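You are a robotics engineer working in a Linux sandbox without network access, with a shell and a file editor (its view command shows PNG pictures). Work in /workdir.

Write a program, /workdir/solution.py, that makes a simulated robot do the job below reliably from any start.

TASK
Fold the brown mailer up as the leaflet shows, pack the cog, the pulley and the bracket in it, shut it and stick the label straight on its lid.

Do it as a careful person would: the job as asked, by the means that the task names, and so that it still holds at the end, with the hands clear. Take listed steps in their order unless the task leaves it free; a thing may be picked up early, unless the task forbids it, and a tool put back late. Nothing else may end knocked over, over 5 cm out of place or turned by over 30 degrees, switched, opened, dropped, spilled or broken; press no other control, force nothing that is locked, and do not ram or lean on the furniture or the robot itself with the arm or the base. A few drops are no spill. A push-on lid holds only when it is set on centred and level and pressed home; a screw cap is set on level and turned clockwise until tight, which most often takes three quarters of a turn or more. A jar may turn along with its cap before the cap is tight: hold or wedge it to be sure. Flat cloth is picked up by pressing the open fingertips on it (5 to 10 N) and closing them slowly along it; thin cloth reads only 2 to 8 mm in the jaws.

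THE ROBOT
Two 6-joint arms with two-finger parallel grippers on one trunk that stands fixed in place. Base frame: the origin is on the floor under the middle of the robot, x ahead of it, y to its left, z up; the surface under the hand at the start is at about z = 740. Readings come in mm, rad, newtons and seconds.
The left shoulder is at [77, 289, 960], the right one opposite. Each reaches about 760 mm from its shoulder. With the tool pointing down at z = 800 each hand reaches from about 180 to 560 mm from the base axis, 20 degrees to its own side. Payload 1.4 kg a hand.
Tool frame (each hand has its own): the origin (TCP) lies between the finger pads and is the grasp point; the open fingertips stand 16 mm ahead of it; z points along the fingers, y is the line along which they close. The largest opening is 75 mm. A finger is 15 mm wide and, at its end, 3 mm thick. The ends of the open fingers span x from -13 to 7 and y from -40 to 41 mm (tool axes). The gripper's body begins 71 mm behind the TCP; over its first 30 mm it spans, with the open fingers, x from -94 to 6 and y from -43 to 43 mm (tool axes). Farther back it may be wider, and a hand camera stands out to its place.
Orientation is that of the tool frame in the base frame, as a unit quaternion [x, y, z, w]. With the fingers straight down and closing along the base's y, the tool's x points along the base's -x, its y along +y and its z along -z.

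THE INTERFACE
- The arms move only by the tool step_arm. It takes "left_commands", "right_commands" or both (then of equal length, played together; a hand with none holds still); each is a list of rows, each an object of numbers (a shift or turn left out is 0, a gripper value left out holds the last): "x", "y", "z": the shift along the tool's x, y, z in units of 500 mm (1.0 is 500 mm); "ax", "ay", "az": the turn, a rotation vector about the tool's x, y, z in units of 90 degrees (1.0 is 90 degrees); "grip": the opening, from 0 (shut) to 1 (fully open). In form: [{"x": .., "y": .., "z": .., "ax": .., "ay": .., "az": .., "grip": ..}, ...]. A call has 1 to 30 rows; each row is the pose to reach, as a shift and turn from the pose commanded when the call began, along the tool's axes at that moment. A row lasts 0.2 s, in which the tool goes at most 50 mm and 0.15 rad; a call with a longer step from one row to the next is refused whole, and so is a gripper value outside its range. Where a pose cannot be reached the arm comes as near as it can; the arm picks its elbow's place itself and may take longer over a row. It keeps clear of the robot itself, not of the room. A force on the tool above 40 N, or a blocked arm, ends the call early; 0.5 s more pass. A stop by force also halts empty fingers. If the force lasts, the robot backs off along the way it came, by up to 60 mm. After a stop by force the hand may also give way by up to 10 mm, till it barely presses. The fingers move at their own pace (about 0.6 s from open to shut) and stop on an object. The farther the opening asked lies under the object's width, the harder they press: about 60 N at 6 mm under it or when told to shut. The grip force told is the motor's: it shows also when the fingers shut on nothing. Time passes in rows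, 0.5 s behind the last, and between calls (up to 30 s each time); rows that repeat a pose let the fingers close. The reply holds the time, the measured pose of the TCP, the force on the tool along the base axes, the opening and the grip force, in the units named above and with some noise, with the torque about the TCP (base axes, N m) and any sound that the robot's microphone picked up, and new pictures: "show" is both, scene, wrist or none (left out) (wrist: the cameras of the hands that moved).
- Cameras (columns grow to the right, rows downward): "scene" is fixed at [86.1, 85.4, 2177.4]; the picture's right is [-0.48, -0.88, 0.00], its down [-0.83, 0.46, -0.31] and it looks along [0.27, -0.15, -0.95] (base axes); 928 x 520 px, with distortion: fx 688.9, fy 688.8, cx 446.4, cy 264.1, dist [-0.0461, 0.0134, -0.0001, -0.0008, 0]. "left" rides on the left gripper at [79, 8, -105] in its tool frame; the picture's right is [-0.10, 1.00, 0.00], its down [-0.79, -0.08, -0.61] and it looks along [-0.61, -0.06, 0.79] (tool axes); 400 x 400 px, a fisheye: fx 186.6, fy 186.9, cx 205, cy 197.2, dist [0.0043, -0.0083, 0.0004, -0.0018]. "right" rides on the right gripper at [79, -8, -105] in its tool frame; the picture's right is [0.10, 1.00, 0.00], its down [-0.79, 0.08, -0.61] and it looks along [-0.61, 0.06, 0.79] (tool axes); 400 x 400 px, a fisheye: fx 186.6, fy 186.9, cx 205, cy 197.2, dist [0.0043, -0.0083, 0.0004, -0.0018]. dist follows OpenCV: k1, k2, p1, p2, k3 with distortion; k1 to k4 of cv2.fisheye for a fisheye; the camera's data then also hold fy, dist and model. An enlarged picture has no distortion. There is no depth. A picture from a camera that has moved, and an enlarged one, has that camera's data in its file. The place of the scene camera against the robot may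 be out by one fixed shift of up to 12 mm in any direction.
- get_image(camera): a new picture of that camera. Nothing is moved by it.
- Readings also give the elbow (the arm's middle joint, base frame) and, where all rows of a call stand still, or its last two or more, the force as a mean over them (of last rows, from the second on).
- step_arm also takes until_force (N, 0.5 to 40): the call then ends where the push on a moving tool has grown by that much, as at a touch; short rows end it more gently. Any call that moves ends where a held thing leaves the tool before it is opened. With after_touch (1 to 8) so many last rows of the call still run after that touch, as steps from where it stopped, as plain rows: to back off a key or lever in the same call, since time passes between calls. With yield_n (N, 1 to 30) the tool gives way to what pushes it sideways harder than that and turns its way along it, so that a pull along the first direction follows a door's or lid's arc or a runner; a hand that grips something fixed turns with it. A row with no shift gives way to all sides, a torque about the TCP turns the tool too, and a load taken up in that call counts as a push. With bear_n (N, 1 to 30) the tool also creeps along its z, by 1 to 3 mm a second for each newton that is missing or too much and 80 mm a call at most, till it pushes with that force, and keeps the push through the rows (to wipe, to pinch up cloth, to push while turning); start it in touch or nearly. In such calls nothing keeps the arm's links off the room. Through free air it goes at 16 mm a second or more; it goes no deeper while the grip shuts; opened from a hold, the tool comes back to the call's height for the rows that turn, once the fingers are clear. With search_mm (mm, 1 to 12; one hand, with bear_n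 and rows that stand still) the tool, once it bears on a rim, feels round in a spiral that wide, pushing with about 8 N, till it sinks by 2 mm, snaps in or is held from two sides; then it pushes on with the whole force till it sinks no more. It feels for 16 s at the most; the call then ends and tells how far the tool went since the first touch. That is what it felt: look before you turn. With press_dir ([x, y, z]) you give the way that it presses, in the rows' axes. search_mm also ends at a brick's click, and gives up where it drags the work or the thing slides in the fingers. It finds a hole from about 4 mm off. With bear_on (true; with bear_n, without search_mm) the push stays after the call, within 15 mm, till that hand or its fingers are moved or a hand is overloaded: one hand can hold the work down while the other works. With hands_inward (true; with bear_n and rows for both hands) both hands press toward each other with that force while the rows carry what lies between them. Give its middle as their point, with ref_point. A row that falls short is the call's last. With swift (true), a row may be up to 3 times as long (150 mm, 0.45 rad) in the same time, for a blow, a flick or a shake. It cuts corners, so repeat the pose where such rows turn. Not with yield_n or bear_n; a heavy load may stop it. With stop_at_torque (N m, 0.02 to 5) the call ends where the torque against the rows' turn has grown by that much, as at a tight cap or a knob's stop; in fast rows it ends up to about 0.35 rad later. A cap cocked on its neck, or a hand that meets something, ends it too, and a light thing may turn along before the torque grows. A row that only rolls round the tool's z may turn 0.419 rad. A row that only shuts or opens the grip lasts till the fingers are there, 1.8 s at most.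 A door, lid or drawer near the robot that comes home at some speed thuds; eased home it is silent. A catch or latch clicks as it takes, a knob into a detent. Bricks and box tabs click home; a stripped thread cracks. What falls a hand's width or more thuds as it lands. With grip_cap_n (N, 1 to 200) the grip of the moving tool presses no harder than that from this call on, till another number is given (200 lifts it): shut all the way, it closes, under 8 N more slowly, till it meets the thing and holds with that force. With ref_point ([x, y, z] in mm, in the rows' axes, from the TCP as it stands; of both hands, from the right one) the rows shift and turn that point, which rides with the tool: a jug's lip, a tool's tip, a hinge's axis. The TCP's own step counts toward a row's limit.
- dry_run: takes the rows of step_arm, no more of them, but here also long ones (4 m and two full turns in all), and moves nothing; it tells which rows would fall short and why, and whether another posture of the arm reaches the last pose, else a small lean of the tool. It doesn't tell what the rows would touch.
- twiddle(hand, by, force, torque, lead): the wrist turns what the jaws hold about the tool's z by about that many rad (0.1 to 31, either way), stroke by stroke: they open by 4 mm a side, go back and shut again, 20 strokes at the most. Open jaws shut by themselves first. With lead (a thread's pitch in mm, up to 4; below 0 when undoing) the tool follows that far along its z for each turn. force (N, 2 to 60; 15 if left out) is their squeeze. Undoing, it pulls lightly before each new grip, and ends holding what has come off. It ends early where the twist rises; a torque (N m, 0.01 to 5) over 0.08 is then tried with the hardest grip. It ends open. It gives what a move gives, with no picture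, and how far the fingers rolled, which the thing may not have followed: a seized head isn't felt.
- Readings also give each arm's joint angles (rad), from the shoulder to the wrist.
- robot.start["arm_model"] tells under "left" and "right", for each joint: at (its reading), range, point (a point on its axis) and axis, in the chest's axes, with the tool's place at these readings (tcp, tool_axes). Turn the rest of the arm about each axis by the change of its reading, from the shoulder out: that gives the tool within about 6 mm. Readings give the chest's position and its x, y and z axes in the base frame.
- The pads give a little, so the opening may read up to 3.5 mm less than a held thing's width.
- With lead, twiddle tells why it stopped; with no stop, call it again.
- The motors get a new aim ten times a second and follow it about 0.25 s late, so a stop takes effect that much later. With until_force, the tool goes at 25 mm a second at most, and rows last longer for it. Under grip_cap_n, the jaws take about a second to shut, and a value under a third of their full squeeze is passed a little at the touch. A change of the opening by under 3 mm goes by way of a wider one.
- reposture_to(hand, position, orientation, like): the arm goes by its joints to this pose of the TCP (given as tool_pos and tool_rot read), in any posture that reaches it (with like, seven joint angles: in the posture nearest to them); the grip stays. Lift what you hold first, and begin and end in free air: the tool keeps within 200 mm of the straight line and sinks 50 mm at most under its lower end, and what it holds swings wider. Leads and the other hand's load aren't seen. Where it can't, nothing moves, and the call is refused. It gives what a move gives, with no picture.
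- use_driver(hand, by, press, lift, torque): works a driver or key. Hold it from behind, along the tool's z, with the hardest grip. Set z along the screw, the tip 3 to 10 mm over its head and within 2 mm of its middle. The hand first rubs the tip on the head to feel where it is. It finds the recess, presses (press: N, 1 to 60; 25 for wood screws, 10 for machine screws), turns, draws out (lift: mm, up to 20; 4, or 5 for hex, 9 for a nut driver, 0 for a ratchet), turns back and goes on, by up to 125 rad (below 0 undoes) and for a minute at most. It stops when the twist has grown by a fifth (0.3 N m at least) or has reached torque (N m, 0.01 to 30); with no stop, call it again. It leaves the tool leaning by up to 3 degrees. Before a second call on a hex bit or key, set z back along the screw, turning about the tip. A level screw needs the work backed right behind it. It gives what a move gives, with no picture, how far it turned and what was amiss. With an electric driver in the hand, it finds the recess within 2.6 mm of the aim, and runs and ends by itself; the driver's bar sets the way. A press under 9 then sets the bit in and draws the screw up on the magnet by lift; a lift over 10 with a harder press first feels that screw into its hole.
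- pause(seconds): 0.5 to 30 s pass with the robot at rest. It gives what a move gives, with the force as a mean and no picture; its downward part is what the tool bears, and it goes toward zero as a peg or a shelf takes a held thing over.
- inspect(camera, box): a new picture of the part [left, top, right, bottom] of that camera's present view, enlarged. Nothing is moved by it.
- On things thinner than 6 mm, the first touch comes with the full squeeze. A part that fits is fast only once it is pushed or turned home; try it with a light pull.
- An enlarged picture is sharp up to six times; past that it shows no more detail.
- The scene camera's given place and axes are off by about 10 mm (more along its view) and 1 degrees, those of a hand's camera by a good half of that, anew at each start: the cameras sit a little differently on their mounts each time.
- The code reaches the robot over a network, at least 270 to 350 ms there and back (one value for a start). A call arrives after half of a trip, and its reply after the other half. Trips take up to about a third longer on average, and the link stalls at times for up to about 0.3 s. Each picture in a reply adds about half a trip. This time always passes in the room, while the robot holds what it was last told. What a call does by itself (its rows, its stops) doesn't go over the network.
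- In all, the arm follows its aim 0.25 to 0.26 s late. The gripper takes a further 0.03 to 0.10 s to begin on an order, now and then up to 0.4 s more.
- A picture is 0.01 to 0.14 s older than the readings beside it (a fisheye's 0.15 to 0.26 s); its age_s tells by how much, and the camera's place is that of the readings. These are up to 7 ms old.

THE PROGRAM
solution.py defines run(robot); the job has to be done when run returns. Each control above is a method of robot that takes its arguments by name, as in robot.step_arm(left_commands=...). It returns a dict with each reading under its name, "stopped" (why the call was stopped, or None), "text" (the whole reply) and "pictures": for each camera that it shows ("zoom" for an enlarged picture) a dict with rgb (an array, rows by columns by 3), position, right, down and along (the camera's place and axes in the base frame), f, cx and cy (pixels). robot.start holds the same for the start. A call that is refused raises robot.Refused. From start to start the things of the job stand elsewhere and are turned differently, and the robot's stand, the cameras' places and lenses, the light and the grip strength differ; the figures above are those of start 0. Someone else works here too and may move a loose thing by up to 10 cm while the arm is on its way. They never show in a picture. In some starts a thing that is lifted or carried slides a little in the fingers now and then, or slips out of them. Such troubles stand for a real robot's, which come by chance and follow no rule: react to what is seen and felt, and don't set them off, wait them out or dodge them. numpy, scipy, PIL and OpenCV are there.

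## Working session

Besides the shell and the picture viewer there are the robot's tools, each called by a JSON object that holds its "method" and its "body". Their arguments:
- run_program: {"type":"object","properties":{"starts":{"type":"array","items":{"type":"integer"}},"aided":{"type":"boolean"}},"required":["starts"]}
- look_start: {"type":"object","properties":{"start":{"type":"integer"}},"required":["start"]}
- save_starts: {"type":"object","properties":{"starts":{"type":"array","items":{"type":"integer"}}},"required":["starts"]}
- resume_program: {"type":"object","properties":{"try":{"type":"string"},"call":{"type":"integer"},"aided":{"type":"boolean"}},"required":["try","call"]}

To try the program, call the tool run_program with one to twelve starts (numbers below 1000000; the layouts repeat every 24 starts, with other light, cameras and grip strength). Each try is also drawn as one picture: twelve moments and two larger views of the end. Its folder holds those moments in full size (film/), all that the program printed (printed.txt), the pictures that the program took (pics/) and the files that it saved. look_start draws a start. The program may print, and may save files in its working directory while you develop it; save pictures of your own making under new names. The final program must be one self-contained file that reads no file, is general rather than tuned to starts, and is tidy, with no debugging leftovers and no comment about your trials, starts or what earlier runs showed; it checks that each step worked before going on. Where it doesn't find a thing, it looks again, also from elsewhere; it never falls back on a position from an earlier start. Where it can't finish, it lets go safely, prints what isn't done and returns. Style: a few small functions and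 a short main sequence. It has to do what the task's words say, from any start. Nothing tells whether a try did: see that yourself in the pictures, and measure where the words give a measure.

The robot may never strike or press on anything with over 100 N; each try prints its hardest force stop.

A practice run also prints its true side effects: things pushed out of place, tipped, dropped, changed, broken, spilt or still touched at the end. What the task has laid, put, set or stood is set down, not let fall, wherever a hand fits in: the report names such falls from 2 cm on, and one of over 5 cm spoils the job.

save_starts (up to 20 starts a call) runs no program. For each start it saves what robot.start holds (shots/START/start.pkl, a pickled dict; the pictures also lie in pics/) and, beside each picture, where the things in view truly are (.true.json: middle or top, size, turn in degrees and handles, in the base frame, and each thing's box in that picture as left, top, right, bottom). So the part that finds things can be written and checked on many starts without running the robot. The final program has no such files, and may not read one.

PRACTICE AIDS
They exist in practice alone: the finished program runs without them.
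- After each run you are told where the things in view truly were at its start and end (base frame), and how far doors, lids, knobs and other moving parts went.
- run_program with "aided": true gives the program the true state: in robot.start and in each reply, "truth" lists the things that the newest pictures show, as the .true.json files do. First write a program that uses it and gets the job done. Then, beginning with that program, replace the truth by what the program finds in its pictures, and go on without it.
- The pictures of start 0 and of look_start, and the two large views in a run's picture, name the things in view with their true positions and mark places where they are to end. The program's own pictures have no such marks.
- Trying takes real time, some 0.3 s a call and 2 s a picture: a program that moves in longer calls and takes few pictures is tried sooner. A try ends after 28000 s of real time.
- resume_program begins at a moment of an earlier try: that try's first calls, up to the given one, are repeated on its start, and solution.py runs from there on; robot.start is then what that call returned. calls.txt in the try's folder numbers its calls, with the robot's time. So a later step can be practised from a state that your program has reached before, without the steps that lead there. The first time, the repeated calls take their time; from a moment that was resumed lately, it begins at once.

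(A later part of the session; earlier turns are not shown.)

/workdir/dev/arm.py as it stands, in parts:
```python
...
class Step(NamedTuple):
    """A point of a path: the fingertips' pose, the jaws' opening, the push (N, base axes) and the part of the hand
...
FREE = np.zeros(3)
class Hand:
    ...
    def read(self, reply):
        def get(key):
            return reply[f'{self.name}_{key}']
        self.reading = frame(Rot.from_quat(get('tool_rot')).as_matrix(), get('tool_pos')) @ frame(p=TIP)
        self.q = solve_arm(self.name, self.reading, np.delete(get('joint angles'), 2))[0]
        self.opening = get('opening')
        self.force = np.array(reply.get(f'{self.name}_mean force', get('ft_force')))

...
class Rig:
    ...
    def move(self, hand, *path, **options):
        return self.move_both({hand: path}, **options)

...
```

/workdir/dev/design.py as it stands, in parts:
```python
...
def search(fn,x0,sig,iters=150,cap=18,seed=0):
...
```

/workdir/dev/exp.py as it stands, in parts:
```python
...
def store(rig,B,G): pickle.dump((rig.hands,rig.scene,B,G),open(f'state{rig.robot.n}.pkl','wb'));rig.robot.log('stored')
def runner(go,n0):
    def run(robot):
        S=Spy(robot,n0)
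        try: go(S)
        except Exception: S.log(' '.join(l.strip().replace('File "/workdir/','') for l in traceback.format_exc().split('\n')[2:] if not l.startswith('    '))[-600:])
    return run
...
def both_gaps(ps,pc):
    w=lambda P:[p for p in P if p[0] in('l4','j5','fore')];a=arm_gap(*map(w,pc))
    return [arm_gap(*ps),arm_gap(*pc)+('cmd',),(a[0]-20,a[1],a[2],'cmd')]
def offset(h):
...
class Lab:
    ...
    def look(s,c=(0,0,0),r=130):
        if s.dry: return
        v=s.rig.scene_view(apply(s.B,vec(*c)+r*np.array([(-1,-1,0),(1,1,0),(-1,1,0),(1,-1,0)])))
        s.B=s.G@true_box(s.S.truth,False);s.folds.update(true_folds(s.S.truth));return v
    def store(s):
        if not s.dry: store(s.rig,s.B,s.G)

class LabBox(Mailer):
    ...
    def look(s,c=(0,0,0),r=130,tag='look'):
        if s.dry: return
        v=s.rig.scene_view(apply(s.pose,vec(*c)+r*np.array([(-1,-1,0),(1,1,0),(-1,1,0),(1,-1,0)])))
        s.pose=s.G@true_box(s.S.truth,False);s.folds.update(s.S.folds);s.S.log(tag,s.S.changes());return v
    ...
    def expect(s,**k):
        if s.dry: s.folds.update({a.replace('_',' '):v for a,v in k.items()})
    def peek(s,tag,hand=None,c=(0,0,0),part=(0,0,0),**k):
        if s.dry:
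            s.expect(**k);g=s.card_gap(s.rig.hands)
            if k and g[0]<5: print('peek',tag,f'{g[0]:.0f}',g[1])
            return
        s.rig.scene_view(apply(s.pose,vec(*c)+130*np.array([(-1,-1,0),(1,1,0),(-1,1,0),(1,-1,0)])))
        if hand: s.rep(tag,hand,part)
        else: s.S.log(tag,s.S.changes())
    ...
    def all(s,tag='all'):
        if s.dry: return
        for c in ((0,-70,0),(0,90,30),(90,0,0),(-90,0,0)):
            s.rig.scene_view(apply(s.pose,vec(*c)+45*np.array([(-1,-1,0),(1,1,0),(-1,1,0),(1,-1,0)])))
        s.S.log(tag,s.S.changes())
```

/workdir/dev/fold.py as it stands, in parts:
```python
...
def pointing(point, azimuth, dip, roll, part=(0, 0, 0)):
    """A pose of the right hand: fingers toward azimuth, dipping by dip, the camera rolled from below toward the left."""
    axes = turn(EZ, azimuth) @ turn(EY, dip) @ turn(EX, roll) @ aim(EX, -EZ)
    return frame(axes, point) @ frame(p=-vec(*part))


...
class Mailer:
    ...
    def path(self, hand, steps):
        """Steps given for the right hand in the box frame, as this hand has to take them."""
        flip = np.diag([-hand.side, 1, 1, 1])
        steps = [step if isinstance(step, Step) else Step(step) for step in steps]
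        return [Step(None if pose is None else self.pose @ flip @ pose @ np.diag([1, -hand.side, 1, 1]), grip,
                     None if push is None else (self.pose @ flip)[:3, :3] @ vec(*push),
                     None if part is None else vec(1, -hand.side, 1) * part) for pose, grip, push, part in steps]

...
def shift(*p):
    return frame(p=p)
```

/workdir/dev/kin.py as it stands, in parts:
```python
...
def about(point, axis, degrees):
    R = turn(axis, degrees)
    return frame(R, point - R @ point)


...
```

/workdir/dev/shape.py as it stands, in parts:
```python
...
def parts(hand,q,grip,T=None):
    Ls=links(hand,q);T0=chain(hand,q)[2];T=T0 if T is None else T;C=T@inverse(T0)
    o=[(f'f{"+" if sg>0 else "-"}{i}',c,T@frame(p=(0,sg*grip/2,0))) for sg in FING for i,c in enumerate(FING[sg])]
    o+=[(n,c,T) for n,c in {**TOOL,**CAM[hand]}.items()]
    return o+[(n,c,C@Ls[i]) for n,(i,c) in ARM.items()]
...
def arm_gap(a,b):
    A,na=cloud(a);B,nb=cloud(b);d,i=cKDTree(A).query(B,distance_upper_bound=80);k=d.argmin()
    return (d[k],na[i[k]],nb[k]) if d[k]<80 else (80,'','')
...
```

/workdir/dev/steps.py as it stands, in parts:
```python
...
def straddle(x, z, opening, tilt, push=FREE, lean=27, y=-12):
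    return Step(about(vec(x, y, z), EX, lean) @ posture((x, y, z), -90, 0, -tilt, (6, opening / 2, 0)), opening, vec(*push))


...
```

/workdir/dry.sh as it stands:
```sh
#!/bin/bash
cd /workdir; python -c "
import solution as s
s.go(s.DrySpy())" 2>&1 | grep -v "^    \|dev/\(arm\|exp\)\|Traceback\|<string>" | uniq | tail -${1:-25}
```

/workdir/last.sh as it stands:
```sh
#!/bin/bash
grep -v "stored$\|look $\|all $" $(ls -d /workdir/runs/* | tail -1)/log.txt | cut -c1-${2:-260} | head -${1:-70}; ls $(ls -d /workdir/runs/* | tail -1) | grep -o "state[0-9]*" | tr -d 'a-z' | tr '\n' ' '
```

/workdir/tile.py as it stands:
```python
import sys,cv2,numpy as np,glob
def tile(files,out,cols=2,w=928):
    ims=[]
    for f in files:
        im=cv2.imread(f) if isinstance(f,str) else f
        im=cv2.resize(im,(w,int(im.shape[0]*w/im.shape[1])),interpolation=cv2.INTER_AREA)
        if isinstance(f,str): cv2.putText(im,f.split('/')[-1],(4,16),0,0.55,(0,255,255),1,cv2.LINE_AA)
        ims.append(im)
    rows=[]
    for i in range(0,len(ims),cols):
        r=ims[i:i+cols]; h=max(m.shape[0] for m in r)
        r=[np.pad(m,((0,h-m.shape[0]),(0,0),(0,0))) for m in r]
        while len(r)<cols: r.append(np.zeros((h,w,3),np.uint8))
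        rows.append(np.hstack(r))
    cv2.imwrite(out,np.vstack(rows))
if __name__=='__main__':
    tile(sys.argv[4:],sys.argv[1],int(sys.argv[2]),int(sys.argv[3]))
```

{"method": "resume_program", "body": {"try": "055_start14", "call": 548, "aided": true}}

```text
start 14: the program ran to its end; ended at 763 s after 38 calls; force stops 0; side effects: post box is still touched; picture: runs/058_start14/film.png
truly, at the start (base frame, mm): brown mailer middle [342.0, 29.0, 741.0], turned -108.0 degrees; cog middle [511.0, 156.0, 748.0], turned -55.0 degrees; brown mailer inside top [346.0, 28.0, 743.0], turned -108.0 degrees; pulley middle [432.0, 298.0, 748.0], turned 138.0 degrees; bracket middle [541.0, 264.0, 748.0], turned -125.0 degrees; label middle [510.0, -414.0, 815.0], turned -96.0 degrees; brown mailer right outer wall middle [302.0, -92.0, 741.0], turned to -0.0 degrees (shut 90.0, open 0.0); brown mailer right wall top middle [290.0, -127.0, 741.0], turned to -0.0 degrees (shut 90.0, open 0.0); brown mailer right inner wall middle [279.0, -162.0, 741.0], turned to -0.0 degrees (shut 90.0, open 0.0); brown mailer right back ear middle [387.0, -104.0, 741.0], turned to 0.0 degrees (shut 90.0, open 0.0); brown mailer right front ear middle [227.0, -51.0, 741.0], turned to -0.0 degrees (shut 90.0, open 0.0); brown mailer back wall middle [424.0, 2.0, 741.0], turned to -0.0 degrees (shut 90.0, open 0.0); brown mailer right lid wing middle [469.0, -126.0, 741.0], turned to 0.0 degrees (shut 90.0, open 0.0); brown mailer front wall middle [262.0, 56.0, 741.0], turned to 0.0 degrees (shut 90.0, open 0.0); brown mailer lid middle [503.0, -24.0, 741.0], turned to -0.0 degrees (shut 90.0, open 0.0); brown mailer left back ear middle [458.0, 110.0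, 741.0], turned to 0.0 degrees (shut 90.0, open 0.0)
truly, at the end (base frame, mm): brown mailer middle [385.0, 9.0, 741.0], turned -89.0 degrees; cog middle [511.0, 156.0, 748.0], turned -55.0 degrees; brown mailer inside top [389.0, 9.0, 743.0], turned -89.0 degrees; pulley middle [432.0, 298.0, 748.0], turned 138.0 degrees; bracket middle [541.0, 264.0, 748.0], turned -125.0 degrees; label middle [510.0, -414.0, 815.0], turned -96.0 degrees; brown mailer front wall middle [330.0, 8.0, 775.0], turned to 83.6 degrees (shut 90.0, open 0.0); brown mailer back wall middle [443.0, 10.0, 775.0], turned to 79.5 degrees (shut 90.0, open 0.0); brown mailer right lid wing middle [459.0, -96.0, 857.0], turned to 0.6 degrees (shut 90.0, open 0.0); brown mailer left outer wall middle [383.0, 137.0, 742.0], turned to 0.5 degrees (shut 90.0, open 0.0); brown mailer right front ear middle [354.0, -83.0, 776.0], turned to 86.3 degrees (shut 90.0, open 0.0); brown mailer left front ear middle [323.0, 120.0, 773.0], turned to -13.1 degrees (shut 90.0, open 0.0); brown mailer left back ear middle [444.0, 123.0, 773.0], turned to -7.8 degrees (shut 90.0, open 0.0); brown mailer right back ear middle [425.0, -90.0, 777.0], turned to 63.7 degrees (shut 90.0, open 0.0); brown mailer right inner wall middle [388.0, -163.0, 788.0], turned to 61.0 degrees (shut 90.0, open 0.0); brown mailer lid middle [458.0, 11.0, 858.0], turned to 0.9 degrees (shut 90.0, open 0.0)
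truly, parts that move: brown mailer right outer wall turns from 90 (shut) to 0 (open) degrees: -0 at the start, -0.1 to 77.1 on the way, 10 at the end; brown mailer right wall top turns from 90 (shut) to 0 (open) degrees: -0 at the start, -0 to 22.9 on the way, 9.7 at the end; brown mailer right inner wall turns from 90 (shut) to 0 (open) degrees: -0 at the start, -0 to 113.2 on the way, 61 at the end; brown mailer right back ear turns from 90 (shut) to 0 (open) degrees: 0 at the start, -10.5 to 150.7 on the way, 63.7 at the end; brown mailer right front ear turns from 90 (shut) to 0 (open) degrees: -0 at the start, -12.2 to 162 on the way, 86.3 at the end; brown mailer back wall turns from 90 (shut) to 0 (open) degrees: -0 at the start, -0 to 92.7 on the way, 79.5 at the end; brown mailer right lid wing turns from 90 (shut) to 0 (open) degrees: 0 at the start, 0 to 0.7 on the way, 0.6 at the end; brown mailer front wall turns from 90 (shut) to 0 (open) degrees: 0 at the start, 0 to 89.9 on the way, 83.6 at the end
```

```bash
cd /workdir; ./last.sh
```

```text
#553 raised 91 -10 119 | 103 -10 118 | F 3.1 -1.8 -1.2 | RI=13 RO=77 RT=5 back=80
#555 deep 2.7 96 -10 71 | 145 -14 67 | F 6.2 0.8 3.3 | RI=73 RO=8 RT=23 Y=10 yaw=-92
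#557 down 2.1 141 -10 52 | 157 -14 58 | F -0.9 -1.7 8.1 | RI=83 RO=-0 RT=14
#558 the right forearm leant on something, up to 27 N
#559 down 2.1 160 -10 8 | 144 -2 47 | F -1.0 -11.5 18.0 | RI=113 RT=1 X=385 yaw=-89
#560 the right forearm leant on something, up to 15 N
#561 look RI=61
#568 over 95 -10 58 | 94 -10 59 | F 0.4 -1.3 0.2 | RO=10
#570 125 52 0 52 | 56 -6 45 | F -0.8 0.0 -0.5 | RT=10
#572 150 65 5 36 | 69 -3 29 | F 1.4 -0.2 0.5 | 
#574 172 80 5 32 | 84 0 25 | F -0.4 0.7 0.0 | RBE=74
#576 180 85 5 30 | 88 4 26 | F -1.5 1.4 -0.5 | 
#582 look RBE=64
565 568 580 586 
```

```bash
cd /workdir; cat runs/*/full.txt | grep -v "^#\|^left_\|^right_\|^time\|^chest\|^box\|^$\|joints allow\|^stop\|out of reach" | sed 's/[-0-9.]\+/N/g' | sort | uniq -c | sort -rn | grep -v "=N" | head -12 | cut -c1-170
python - <<'E'
import sys,re,glob; sys.path.insert(0,'dev')
from exp import *
for f in sorted(glob.glob('runs/*/full.txt')):
    if '053' in f: continue
    for b in open(f).read().split('\n#'):
        m=re.search('(\w+ \w+) leant on something, up to (\d+)',b)
        if m:
            g=lambda k:eval(re.search(k+': (.*)',b)[1])
            ps=[parts(h,np.delete(g(h+'_joint angles'),2),g(h+'_opening')) for h in HANDS]
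            w=[[p for p in P if p[0] in('l4','j5','fore')] for P in ps]
            print(f[5:8],b[:3],m[1],m[2],[(round(a[0]),*a[1:]) for a in (map(lambda x:(x[0],str(x[1]),str(x[2])),(arm_gap(*ps),arm_gap(*w))))])
E
```

```text
    649 N times; it has an f, cx and cy of its own
     29 every row is in reach
     15 taken
     10 right hand would fall short: row N, N, N, N, N, N, N, N, N (row N: the arm would meet the robot's body; short by N mm and N rad; no clear posture reaches the last
      9 the right forearm leant on something, up to N N
      6 right hand would fall short: row N, N, N, N, N, N, N, N (row N: the arm would meet the robot's body; short by N mm and N rad; no clear posture reaches the last po
      5 right hand would fall short: row N, N, N, N, N, N, N, N, N, N, N, N, N, N, N, N, N, N, N, N, N, N (row N: the arm would meet the robot's body; short by N mm and N
      5 right hand would fall short: row N, N, N, N, N, N, N, N, N, N, N, N (row N: the arm would meet the other arm; short by N mm and N rad; no clear posture reaches th
      4 right hand would fall short: row N, N, N, N, N, N, N, N, N, N, N, N, N, N, N, N, N (row N: the arm would meet the other arm; short by N mm and N rad; no clear pos
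      4 right hand would fall short: row N, N, N, N, N, N, N, N, N, N, N, N, N, N (row N: the arm would meet the robot's body; short by N mm and N rad; no clear posture r
      4 right hand would fall short: row N, N, N, N, N, N, N, N, N, N, N (row N: the arm would meet the robot's body; short by N mm and N rad; no clear posture reaches th
      4 right hand would fall short: row N, N, N, N, N, N, N, N, N, N (row N: the arm would meet the robot's body; short by N mm and N rad; no clear posture reaches the l
021 #40 right forearm 6 [(80, '', ''), (80, '', '')]
021 407 right forearm 5 [(80, '', ''), (80, '', '')]
048 552 left forearm 5 [(14, 'j5', 'f+3'), (65, 'j5', 'j5')]
048 558 left forearm 14 [(18, 'body', 'f+2'), (21, 'j5', 'j5')]
048 565 right forearm 4 [(19, 'j5', 'j5'), (19, 'j5', 'j5')]
048 567 right forearm 6 [(17, 'j5', 'j5'), (17, 'j5', 'j5')]
049 559 right forearm 5 [(18, 'j5', 'j5'), (18, 'j5', 'j5')]
049 561 right forearm 6 [(20, 'j5', 'j5'), (20, 'j5', 'j5')]
057 592 right forearm 6 [(17, 'j5', 'j5'), (17, 'j5', 'j5')]
058 558 right forearm 27 [(15, 'j5', 'j5'), (15, 'j5', 'j5')]
058 560 right forearm 15 [(22, 'j5', 'body'), (38, 'j5', 'j5')]<stdin>:6: SyntaxWarning: invalid escape sequence '\w'
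```

```bash
cd /workdir; python - <<'E'
s=open('dev/exp.py').read()
s=s.replace("(a[0]-20,a[1],a[2],'cmd')]","(a[0]-20,a[1],a[2],'cmd'),(lambda b:(b[0]-22,b[1],b[2]))(arm_gap(*map(w,ps)))]")
open('dev/exp.py','w').write(s)
E
cat > solution.py <<'E'
import sys; sys.path.insert(0,'/workdir/dev')
from exp import *
def go(S):
    m=LabBox(S,'/workdir/runs/055_start14/state579.pkl');L,R=m.rig.hands
    c=(80,0,0);m.look(c);m.expect(check=0)
    def pm(g,f,tilt=0,fx=0): return Step(about(vec(90,0,72),EY,-tilt)@straddle(85,10,10,0,FREE,40,32).pose,g,(fx,0,-f),(6,0,-87))
    def go2(*A):
        for a in A: m.move(R,pm(*a),Step(),Step(),speed=40);m.peek(a,R,c,(6,0,0))
    go2((13,0),(13,7),(22,7,0))
    def back(a, push=0.0):
        return Step(pointing(arc((62, HALF_DEPTH + 3, 1), 185, a, EY), 165, 45, 100, (6, 0, 0)), 0, -push * EY)
    m.look(c)
    m.move(L, shift(140, -130, 60) @ back(55).pose, Step(shift(110, 0, 0) @ back(55).pose, 0), back(60))
    m.move(L, back(75, 0.2), back(91, 0.7), speed=60);m.peek('back',L,(0,70,0),(6,0,0));m.store()
    go2((22,10,3),(22,20,3),(22,24,4,-1),(22,27,5,-2),(12,27,1),(6,27,0),(12,27,0),(12,0))
    m.store()
    m.move(R,Step(grip=30),Step(),straddle(72,25,30,0,lean=38,y=20),speed=80);m.look(c);m.all();m.store()
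run=runner(go,579)
E
./dry.sh | grep -v "l:body~front\|overbend_front\|right top"
```

```text
(no output)
```

{"method": "resume_program", "body": {"try": "055_start14", "call": 579, "aided": true}}

```text
start 14: the program ran to its end; ended at 795 s after 33 calls; force stops 0; side effects: post box flap is still touched; picture: runs/059_start14/film.png
truly, at the start (base frame, mm): brown mailer middle [342.0, 29.0, 741.0], turned -108.0 degrees; cog middle [511.0, 156.0, 748.0], turned -55.0 degrees; brown mailer inside top [346.0, 28.0, 743.0], turned -108.0 degrees; pulley middle [432.0, 298.0, 748.0], turned 138.0 degrees; bracket middle [541.0, 264.0, 748.0], turned -125.0 degrees; label middle [510.0, -414.0, 815.0], turned -96.0 degrees; brown mailer right outer wall middle [302.0, -92.0, 741.0], turned to -0.0 degrees (shut 90.0, open 0.0); brown mailer right wall top middle [290.0, -127.0, 741.0], turned to -0.0 degrees (shut 90.0, open 0.0); brown mailer right inner wall middle [279.0, -162.0, 741.0], turned to -0.0 degrees (shut 90.0, open 0.0); brown mailer right back ear middle [387.0, -104.0, 741.0], turned to 0.0 degrees (shut 90.0, open 0.0); brown mailer right front ear middle [227.0, -51.0, 741.0], turned to -0.0 degrees (shut 90.0, open 0.0); brown mailer back wall middle [424.0, 2.0, 741.0], turned to -0.0 degrees (shut 90.0, open 0.0); brown mailer right lid wing middle [469.0, -126.0, 741.0], turned to 0.0 degrees (shut 90.0, open 0.0); brown mailer front wall middle [262.0, 56.0, 741.0], turned to 0.0 degrees (shut 90.0, open 0.0); brown mailer lid middle [503.0, -24.0, 741.0], turned to -0.0 degrees (shut 90.0, open 0.0); brown mailer left back ear middle [458.0, 110.0, 741.0], turned to 0.0 degrees (shut 90.0, open 0.0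)
truly, at the end (base frame, mm): brown mailer middle [412.0, 3.0, 741.0], turned -84.0 degrees; cog middle [511.0, 156.0, 748.0], turned -55.0 degrees; brown mailer inside top [416.0, 3.0, 743.0], turned -84.0 degrees; pulley middle [432.0, 298.0, 748.0], turned 138.0 degrees; label middle [510.0, -414.0, 815.0], turned -96.0 degrees; brown mailer right inner wall middle [422.0, -83.0, 776.0], turned to 88.3 degrees (shut 90.0, open 0.0); brown mailer right outer wall middle [423.0, -90.0, 776.0], turned to 89.6 degrees (shut 90.0, open 0.0); brown mailer right wall top middle [422.0, -87.0, 809.0], turned to 91.1 degrees (shut 90.0, open 0.0); brown mailer right front ear middle [390.0, -90.0, 776.0], turned to 89.4 degrees (shut 90.0, open 0.0); brown mailer tuck flap middle [462.0, 8.0, 940.0], turned to 1.5 degrees (shut 90.0, open 0.0); brown mailer left lid wing middle [452.0, 115.0, 859.0], turned to 0.6 degrees (shut 90.0, open 0.0); brown mailer right lid wing middle [476.0, -98.0, 859.0], turned to -0.6 degrees (shut 90.0, open 0.0); brown mailer front wall middle [358.0, -3.0, 775.0], turned to 83.8 degrees (shut 90.0, open 0.0); brown mailer back wall middle [464.0, 9.0, 776.0], turned to 89.4 degrees (shut 90.0, open 0.0); brown mailer lid middle [464.0, 9.0, 859.0], turned to 1.2 degrees (shut 90.0, open 0.0); brown mailer left back ear middle [454.0, 121.0, 774.0], turned to -7.8 degrees (shut 90.0, open 0.0)
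truly, parts that move: brown mailer right outer wall turns from 90 (shut) to 0 (open) degrees: -0 at the start, -0 to 90.5 on the way, 89.6 at the end; brown mailer right wall top turns from 90 (shut) to 0 (open) degrees: -0 at the start, -0 to 91.5 on the way, 91.1 at the end; brown mailer right inner wall turns from 90 (shut) to 0 (open) degrees: -0 at the start, -0 to 128.2 on the way, 88.3 at the end; brown mailer right back ear turns from 90 (shut) to 0 (open) degrees: 0 at the start, 0 to 90.1 on the way, 89.4 at the end; brown mailer right front ear turns from 90 (shut) to 0 (open) degrees: -0 at the start, -0 to 90.2 on the way, 89.4 at the end; brown mailer back wall turns from 90 (shut) to 0 (open) degrees: -0 at the start, -0 to 89.7 on the way, 89.4 at the end; brown mailer right lid wing turns from 90 (shut) to 0 (open) degrees: 0 at the start, -0.6 to 0.6 on the way, -0.6 at the end; brown mailer front wall turns from 90 (shut) to 0 (open) degrees: 0 at the start, 0 to 83.8 on the way, 83.8 at the end
```

```bash
cd /workdir; ./last.sh
```

```text
#582 (13, 0) 90 32 10 | 87 41 17 | F 0.0 -0.8 1.4 | RT=54 X=406 Y=9
#584 (13, 7) 90 32 10 | 88 39 12 | F -0.1 -0.1 8.8 | RT=56
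#586 (22, 7, 0) 90 32 10 | 86 39 13 | F -1.2 -0.2 7.8 | RI=112 Z=2
#590 back 62 51 186 | 60 50 188 | F 0.2 2.0 0.1 | RI=110 back=90
#592 (22, 10, 3) 93 32 10 | 90 21 7 | F 0.3 -6.0 13.1 | RI=95 RT=75 X=411 Y=6 Z=0 tuck=2 yaw=-88
#594 (22, 20, 3) 93 32 10 | 91 19 6 | F 0.6 -5.0 23.6 | 
#596 (22, 24, 4, -1) 94 32 10 | 91 18 4 | F 1.6 -5.1 26.9 | 
#598 (22, 27, 5, -2) 95 32 10 | 91 16 1 | F 3.6 -4.3 28.6 | 
#600 (12, 27, 1) 91 32 10 | 95 16 2 | F -0.5 -2.6 28.9 | RI=105 RT=70
#602 (6, 27, 0) 90 32 10 | 96 16 3 | F -0.8 -2.3 27.9 | RI=110 lid=4
#603 heard: click
#604 (12, 27, 0) 90 32 10 | 96 17 2 | F -0.2 -2.6 27.5 | RI=88 RT=92 Z=3 tilt=2
#606 (12, 0) 90 32 10 | 94 26 8 | F 0.3 -0.3 -0.4 | Y=4 Z=1 lid=2 tilt=0 yaw=-85
590 606 612 
```

```bash
cd /workdir; ls; cat dev/arm.py; cat solution.py; cat last.sh dry.sh mont.sh
```

```text
dev
dry.sh
e_front.py
last.sh
mont.sh
pics
runs
shots
solution.py
start0
t1.py
t10.py
t11.py
t12.py
t13.py
t14.py
t15.py
t16.py
t17.py
t18.py
t19.py
t2.py
t20.py
t21.py
t22.py
t3.py
t4.py
t5.py
t6.py
t7.py
t8.py
t9.py
tile.py
v
from cam import *
import re
from typing import NamedTuple

# ---------------------------------------------------------------- the arms
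OPEN = 75.0
STIFFNESS = vec(80, 80, 80, 10, 10, 10)             # N m a radian
FRICTION = vec(.004, .007, .004, .004, .004, .004)  # rad by which a joint trails its command
# Prior spread of an arm's errors: its base, joint zeros, sag under gravity, play, and the camera's mount.
ERROR_SPREAD = np.array([[4, 4, 4, .012, .015, .012], [.012, .012, .012, .04, .03, .03],
                         [0, .001, .001, .005, .005, 0], [0, 0, 0, .002, .002, 0], [6, 6, 8, .008, .008, .008]])


class Failed(Exception):
    """A step that could not be brought about."""


def gravity_torques(hand, q):
    points, axes, tips = chain(hand, q)
    centres = np.array([points[0], (points[1] + points[2]) / 2, (points[2] + points[3]) / 2, points[4], points[5],
                        apply(tips, (-44, 0, -85))])
    weights = vec(0, 1.47, 0.98, 0.47, 0.4, 0.75) * 9.81e-3
    arms = np.array([weights[j:] @ (centres[j:] - points[j]) for j in range(6)])
    return arms[:, 0] * axes[:, 1] - arms[:, 1] * axes[:, 0]


def true_tips(hand, q, errors, load=None):
    """Where the fingertips really are when the motors read q."""
    load = gravity_torques(hand, q) if load is None else load
    foot = frame(p=(60, 300 * SIDE[hand], 900))
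    bent = q + errors[1] + errors[2] * load + errors[3] * np.tanh(load / 0.1)
    return foot @ nudge(errors[0]) @ inverse(foot) @ chain(hand, bent)[2]


class Step(NamedTuple):
    """A point of a path: the fingertips' pose, the jaws' opening, the push (N, base axes) and the part of the hand
    that pushes (fingertip frame). None keeps the last."""
    pose: np.ndarray = None
    grip: float = None
    push: np.ndarray = None
    part: np.ndarray = None


FREE = np.zeros(3)


class Hand:
    """One arm: its calibration, its last command and its last readings. Poses are those of the fingertips."""

    def __init__(self, name, start):
        self.name, self.side = name, SIDE[name]
        self.errors = np.zeros_like(ERROR_SPREAD)
        self.friction = FRICTION
        self.read(start)
        self.mount = inverse(self.reading) @ View(start['pictures'][name]).pose
        self.grip = self.opening
        self.anchor()

    def read(self, reply):
        def get(key):
            return reply[f'{self.name}_{key}']
        self.reading = frame(Rot.from_quat(get('tool_rot')).as_matrix(), get('tool_pos')) @ frame(p=TIP)
        self.q = solve_arm(self.name, self.reading, np.delete(get('joint angles'), 2))[0]
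        self.opening = get('opening')
        self.force = np.array(reply.get(f'{self.name}_mean force', get('ft_force')))

    def anchor(self, q=None):
        self.goal_q = self.command_q = self.q if q is None else q
        self.push, self.part, self.lead = FREE, FREE, np.zeros(6)

    @property
    def pose(self):
        return true_tips(self.name, self.q, self.errors)

    @property
    def goal(self):
        return true_tips(self.name, self.goal_q, self.errors)

    @property
    def camera(self):
        return self.pose @ self.mount @ nudge(self.errors[4])

    def joints(self, T, q=None):
        """The motor angles at which the fingertips really are at T, and their margin to the joints' ends."""
        if q is None:
            q = solve_arm(self.name, T)[0]
        for _ in range(2):
            q, margin = solve_arm(self.name, chain(self.name, q)[2] @ inverse(true_tips(self.name, q, self.errors)) @ T, q)
        return q, margin

    def step(self, row=None):
        """The step that a planned row stands for, or the present command."""
        if row is None:
            return Step(self.goal, self.grip, self.push, self.part)
        return Step(true_tips(self.name, row[:6], self.errors), row[6], row[7:10], row[10:])

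    def margin(self, *poses):
        return min(self.joints(T)[1] for T in poses)

    def plan(self, path, speed):
        """One (motor angles, opening, push, part) a row along a path of steps, at this speed (mm a second)."""
        rows, now, q = [], self.step(), self.goal_q
        for to in path:
            to = to if isinstance(to, Step) else Step(to)
            to = Step(*(a if b is None else b for a, b in zip(now if to.push is None else now._replace(part=FREE), to)))
            now = now if now.push.any() else now._replace(part=to.part)
            strain = np.linalg.norm(to.push - now.push)
            angle = np.linalg.norm(rotvec(now.pose[:3, :3].T @ to.pose[:3, :3])) + 0.025 * strain
            length = np.linalg.norm(to.pose[:3, 3] - now.pose[:3, 3]) + 2 * strain
            n = int(max(max(length, 80 * angle) / (0.2 * speed), angle / 0.1, abs(to.grip - now.grip) / min(25, 0.2 * speed))) + 1
            for t in np.arange(1, n + 1) / n:
                q, margin = self.joints(blend(now.pose, to.pose, t), q)
                if margin < -0.02:
                    raise Failed(f'the {self.name} arm cannot reach {np.round(to.pose[:3, 3])} {q.round(2)}')
                rows.append(np.hstack([q, *(a + t * (b - a) for a, b in zip(now[1:], to[1:]))]))
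            now = to
        return rows

    def advance(self, row):
        """Take up a planned row. The command runs ahead of it by the joints' friction and by their give under the push."""
        q, self.grip, self.push, self.part = row[:6], row[6], row[7:10], row[10:]
        self.lead = np.clip(self.lead + 3 * (q - self.goal_q), -self.friction, self.friction)
        points, axes, tips = chain(self.name, q)
        give = self.push @ jacobian(points, axes, apply(tips, self.part))[:3] / 1000 / STIFFNESS
        self.goal_q, self.command_q = q, np.clip(q + self.lead + give, Q_LOW + 0.005, Q_HIGH - 0.005)

    def commands(self, rows):
        def tcp():
            return chain(self.name, self.command_q)[2] @ frame(p=-TIP)
        origin, commands = inverse(tcp()), []
        for row in rows:
            jaws = {} if row[6] == self.grip else {'grip': float(np.clip(row[6] / OPEN, 0, 1))}
            self.advance(row)
            T = origin @ tcp()
            values = [*T[:3, 3] / 500, *rotvec(T[:3, :3]) / (np.pi / 2)]
            commands.append(dict(zip(('x', 'y', 'z', 'ax', 'ay', 'az'), map(float, values)), **jaws))
        return commands


class Rig:
    """The robot with both hands and the scene camera, in the frame of the table."""

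    def __init__(self, robot):
        self.robot = robot
        self.left, self.right = self.hands = [Hand(name, robot.start) for name in HANDS]
        self.scene = View(robot.start['pictures']['scene'])

    def take(self, reply):
        for hand in self.hands:
            hand.read(reply)
        return reply

    def move(self, hand, *path, **options):
        return self.move_both({hand: path}, **options)

    def move_both(self, paths, speed=150, loose=True, **options):
        """Follow one path for each hand, all ending together. Tells whether they were followed to the end.
        Where the jaws are only loose round the work, losing touch with it is no reason to stop."""
        plans = {hand: hand.plan(path, speed) for hand, path in paths.items()}
        n = max(map(len, plans.values()))
        plans = {hand: [plan[((i + 1) * len(plan) - 1) // n] for i in range(n)] for hand, plan in plans.items()}
        first = jolts = 0
        while first < n:
            rows = {f'{hand.name}_commands': hand.commands(plan[first:first + 30]) for hand, plan in plans.items()}
            reply = self.take(self.robot.step_arm(**rows, **options))
            if not reply['stopped'] and 'out of reach' not in reply['text']:
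                first += 30
                continue
            first += int(re.search(r'row (\d+)', reply['stopped'] or reply['text'])[1])
            wanted = {hand: hand.step(plans[hand][first - 1] if hand in plans else None) for hand in self.hands}
            for hand in self.hands:
                if reply['stopped'] or f'{hand.name} hand out of reach' in reply['text']:
                    hand.anchor()
            jolts += 'left the tool' not in (reply['stopped'] or '')
            if not loose or not reply['stopped'] or jolts > 1:
                return False
            if not self.move_both({hand: [step] for hand, step in wanted.items()}, loose=False):
                return False
        return True

    def jump(self, hand, T):
        """Go through free air by the joints."""
        q = hand.joints(T)[0]
        tcp = chain(hand.name, q)[2] @ frame(p=-TIP)
        self.take(self.robot.reposture_to(hand=hand.name, position=tcp[:3, 3].tolist(),
                                          orientation=Rot.from_matrix(tcp[:3, :3]).as_quat().tolist(),
                                          like=np.insert(q, 2, 0).tolist()))
        hand.anchor(q)

    def wait(self, seconds=0.5):
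        self.take(self.robot.pause(seconds=seconds))

    def hand_view(self, hand):
        return View(self.robot.get_image(camera=hand.name)['pictures'][hand.name], hand.camera)

    def scene_view(self, points=None):
        """A picture from the scene camera, enlarged to these points if any are given."""
        if points is None:
            return View(self.robot.get_image(camera='scene')['pictures']['scene'], self.scene.pose)
        pixels, size = self.scene.project(points), vec(*self.scene.rgb.shape[1::-1])
        low, high = np.clip(pixels.min(0), 0, size - 20), np.clip(pixels.max(0), 20, size)
        picture = self.robot.inspect(camera='scene', box=[int(v) for v in (*low, *high)])['pictures']['zoom']
        return View(picture, self.scene.pose)
import sys; sys.path.insert(0,'/workdir/dev')
from exp import *
def go(S):
    m=LabBox(S,'/workdir/runs/055_start14/state579.pkl');L,R=m.rig.hands
    c=(80,0,0);m.look(c);m.expect(check=0)
    def pm(g,f,tilt=0,fx=0): return Step(about(vec(90,0,72),EY,-tilt)@straddle(85,10,10,0,FREE,40,32).pose,g,(fx,0,-f),(6,0,-87))
    def go2(*A):
        for a in A: m.move(R,pm(*a),Step(),Step(),speed=40);m.peek(a,R,c,(6,0,0))
    go2((13,0),(13,7),(22,7,0))
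    def back(a, push=0.0):
        return Step(pointing(arc((62, HALF_DEPTH + 3, 1), 185, a, EY), 165, 45, 100, (6, 0, 0)), 0, -push * EY)
    m.look(c)
    m.move(L, shift(140, -130, 60) @ back(55).pose, Step(shift(110, 0, 0) @ back(55).pose, 0), back(60))
    m.move(L, back(75, 0.2), back(91, 0.7), speed=60);m.peek('back',L,(0,70,0),(6,0,0));m.store()
    go2((22,10,3),(22,20,3),(22,24,4,-1),(22,27,5,-2),(12,27,1),(6,27,0),(12,27,0),(12,0))
    m.store()
    m.move(R,Step(grip=30),Step(),straddle(72,25,30,0,lean=38,y=20),speed=80);m.look(c);m.all();m.store()
run=runner(go,579)
#!/bin/bash
grep -v "stored$\|look $\|all $" $(ls -d /workdir/runs/* | tail -1)/log.txt | cut -c1-${2:-260} | head -${1:-70}; ls $(ls -d /workdir/runs/* | tail -1) | grep -o "state[0-9]*" | tr -d 'a-z' | tr '\n' ' '
#!/bin/bash
cd /workdir; python -c "
import solution as s
s.go(s.DrySpy())" 2>&1 | grep -v "^    \|dev/\(arm\|exp\)\|Traceback\|<string>" | uniq | tail -${1:-25}
#!/bin/bash
# montage of last run's pictures: cols width indices...
d=$(ls -d /workdir/runs/* | tail -1); c=$1; w=$2; shift; shift
F=($(ls $d/pics/*.png | sort -V)); o=()
if [ $# -eq 0 ]; then o=("${F[@]}"); else for i in "$@"; do o+=("${F[$i]}"); done; fi
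python /workdir/tile.py /workdir/v/a.png $c $w "${o[@]}"
```

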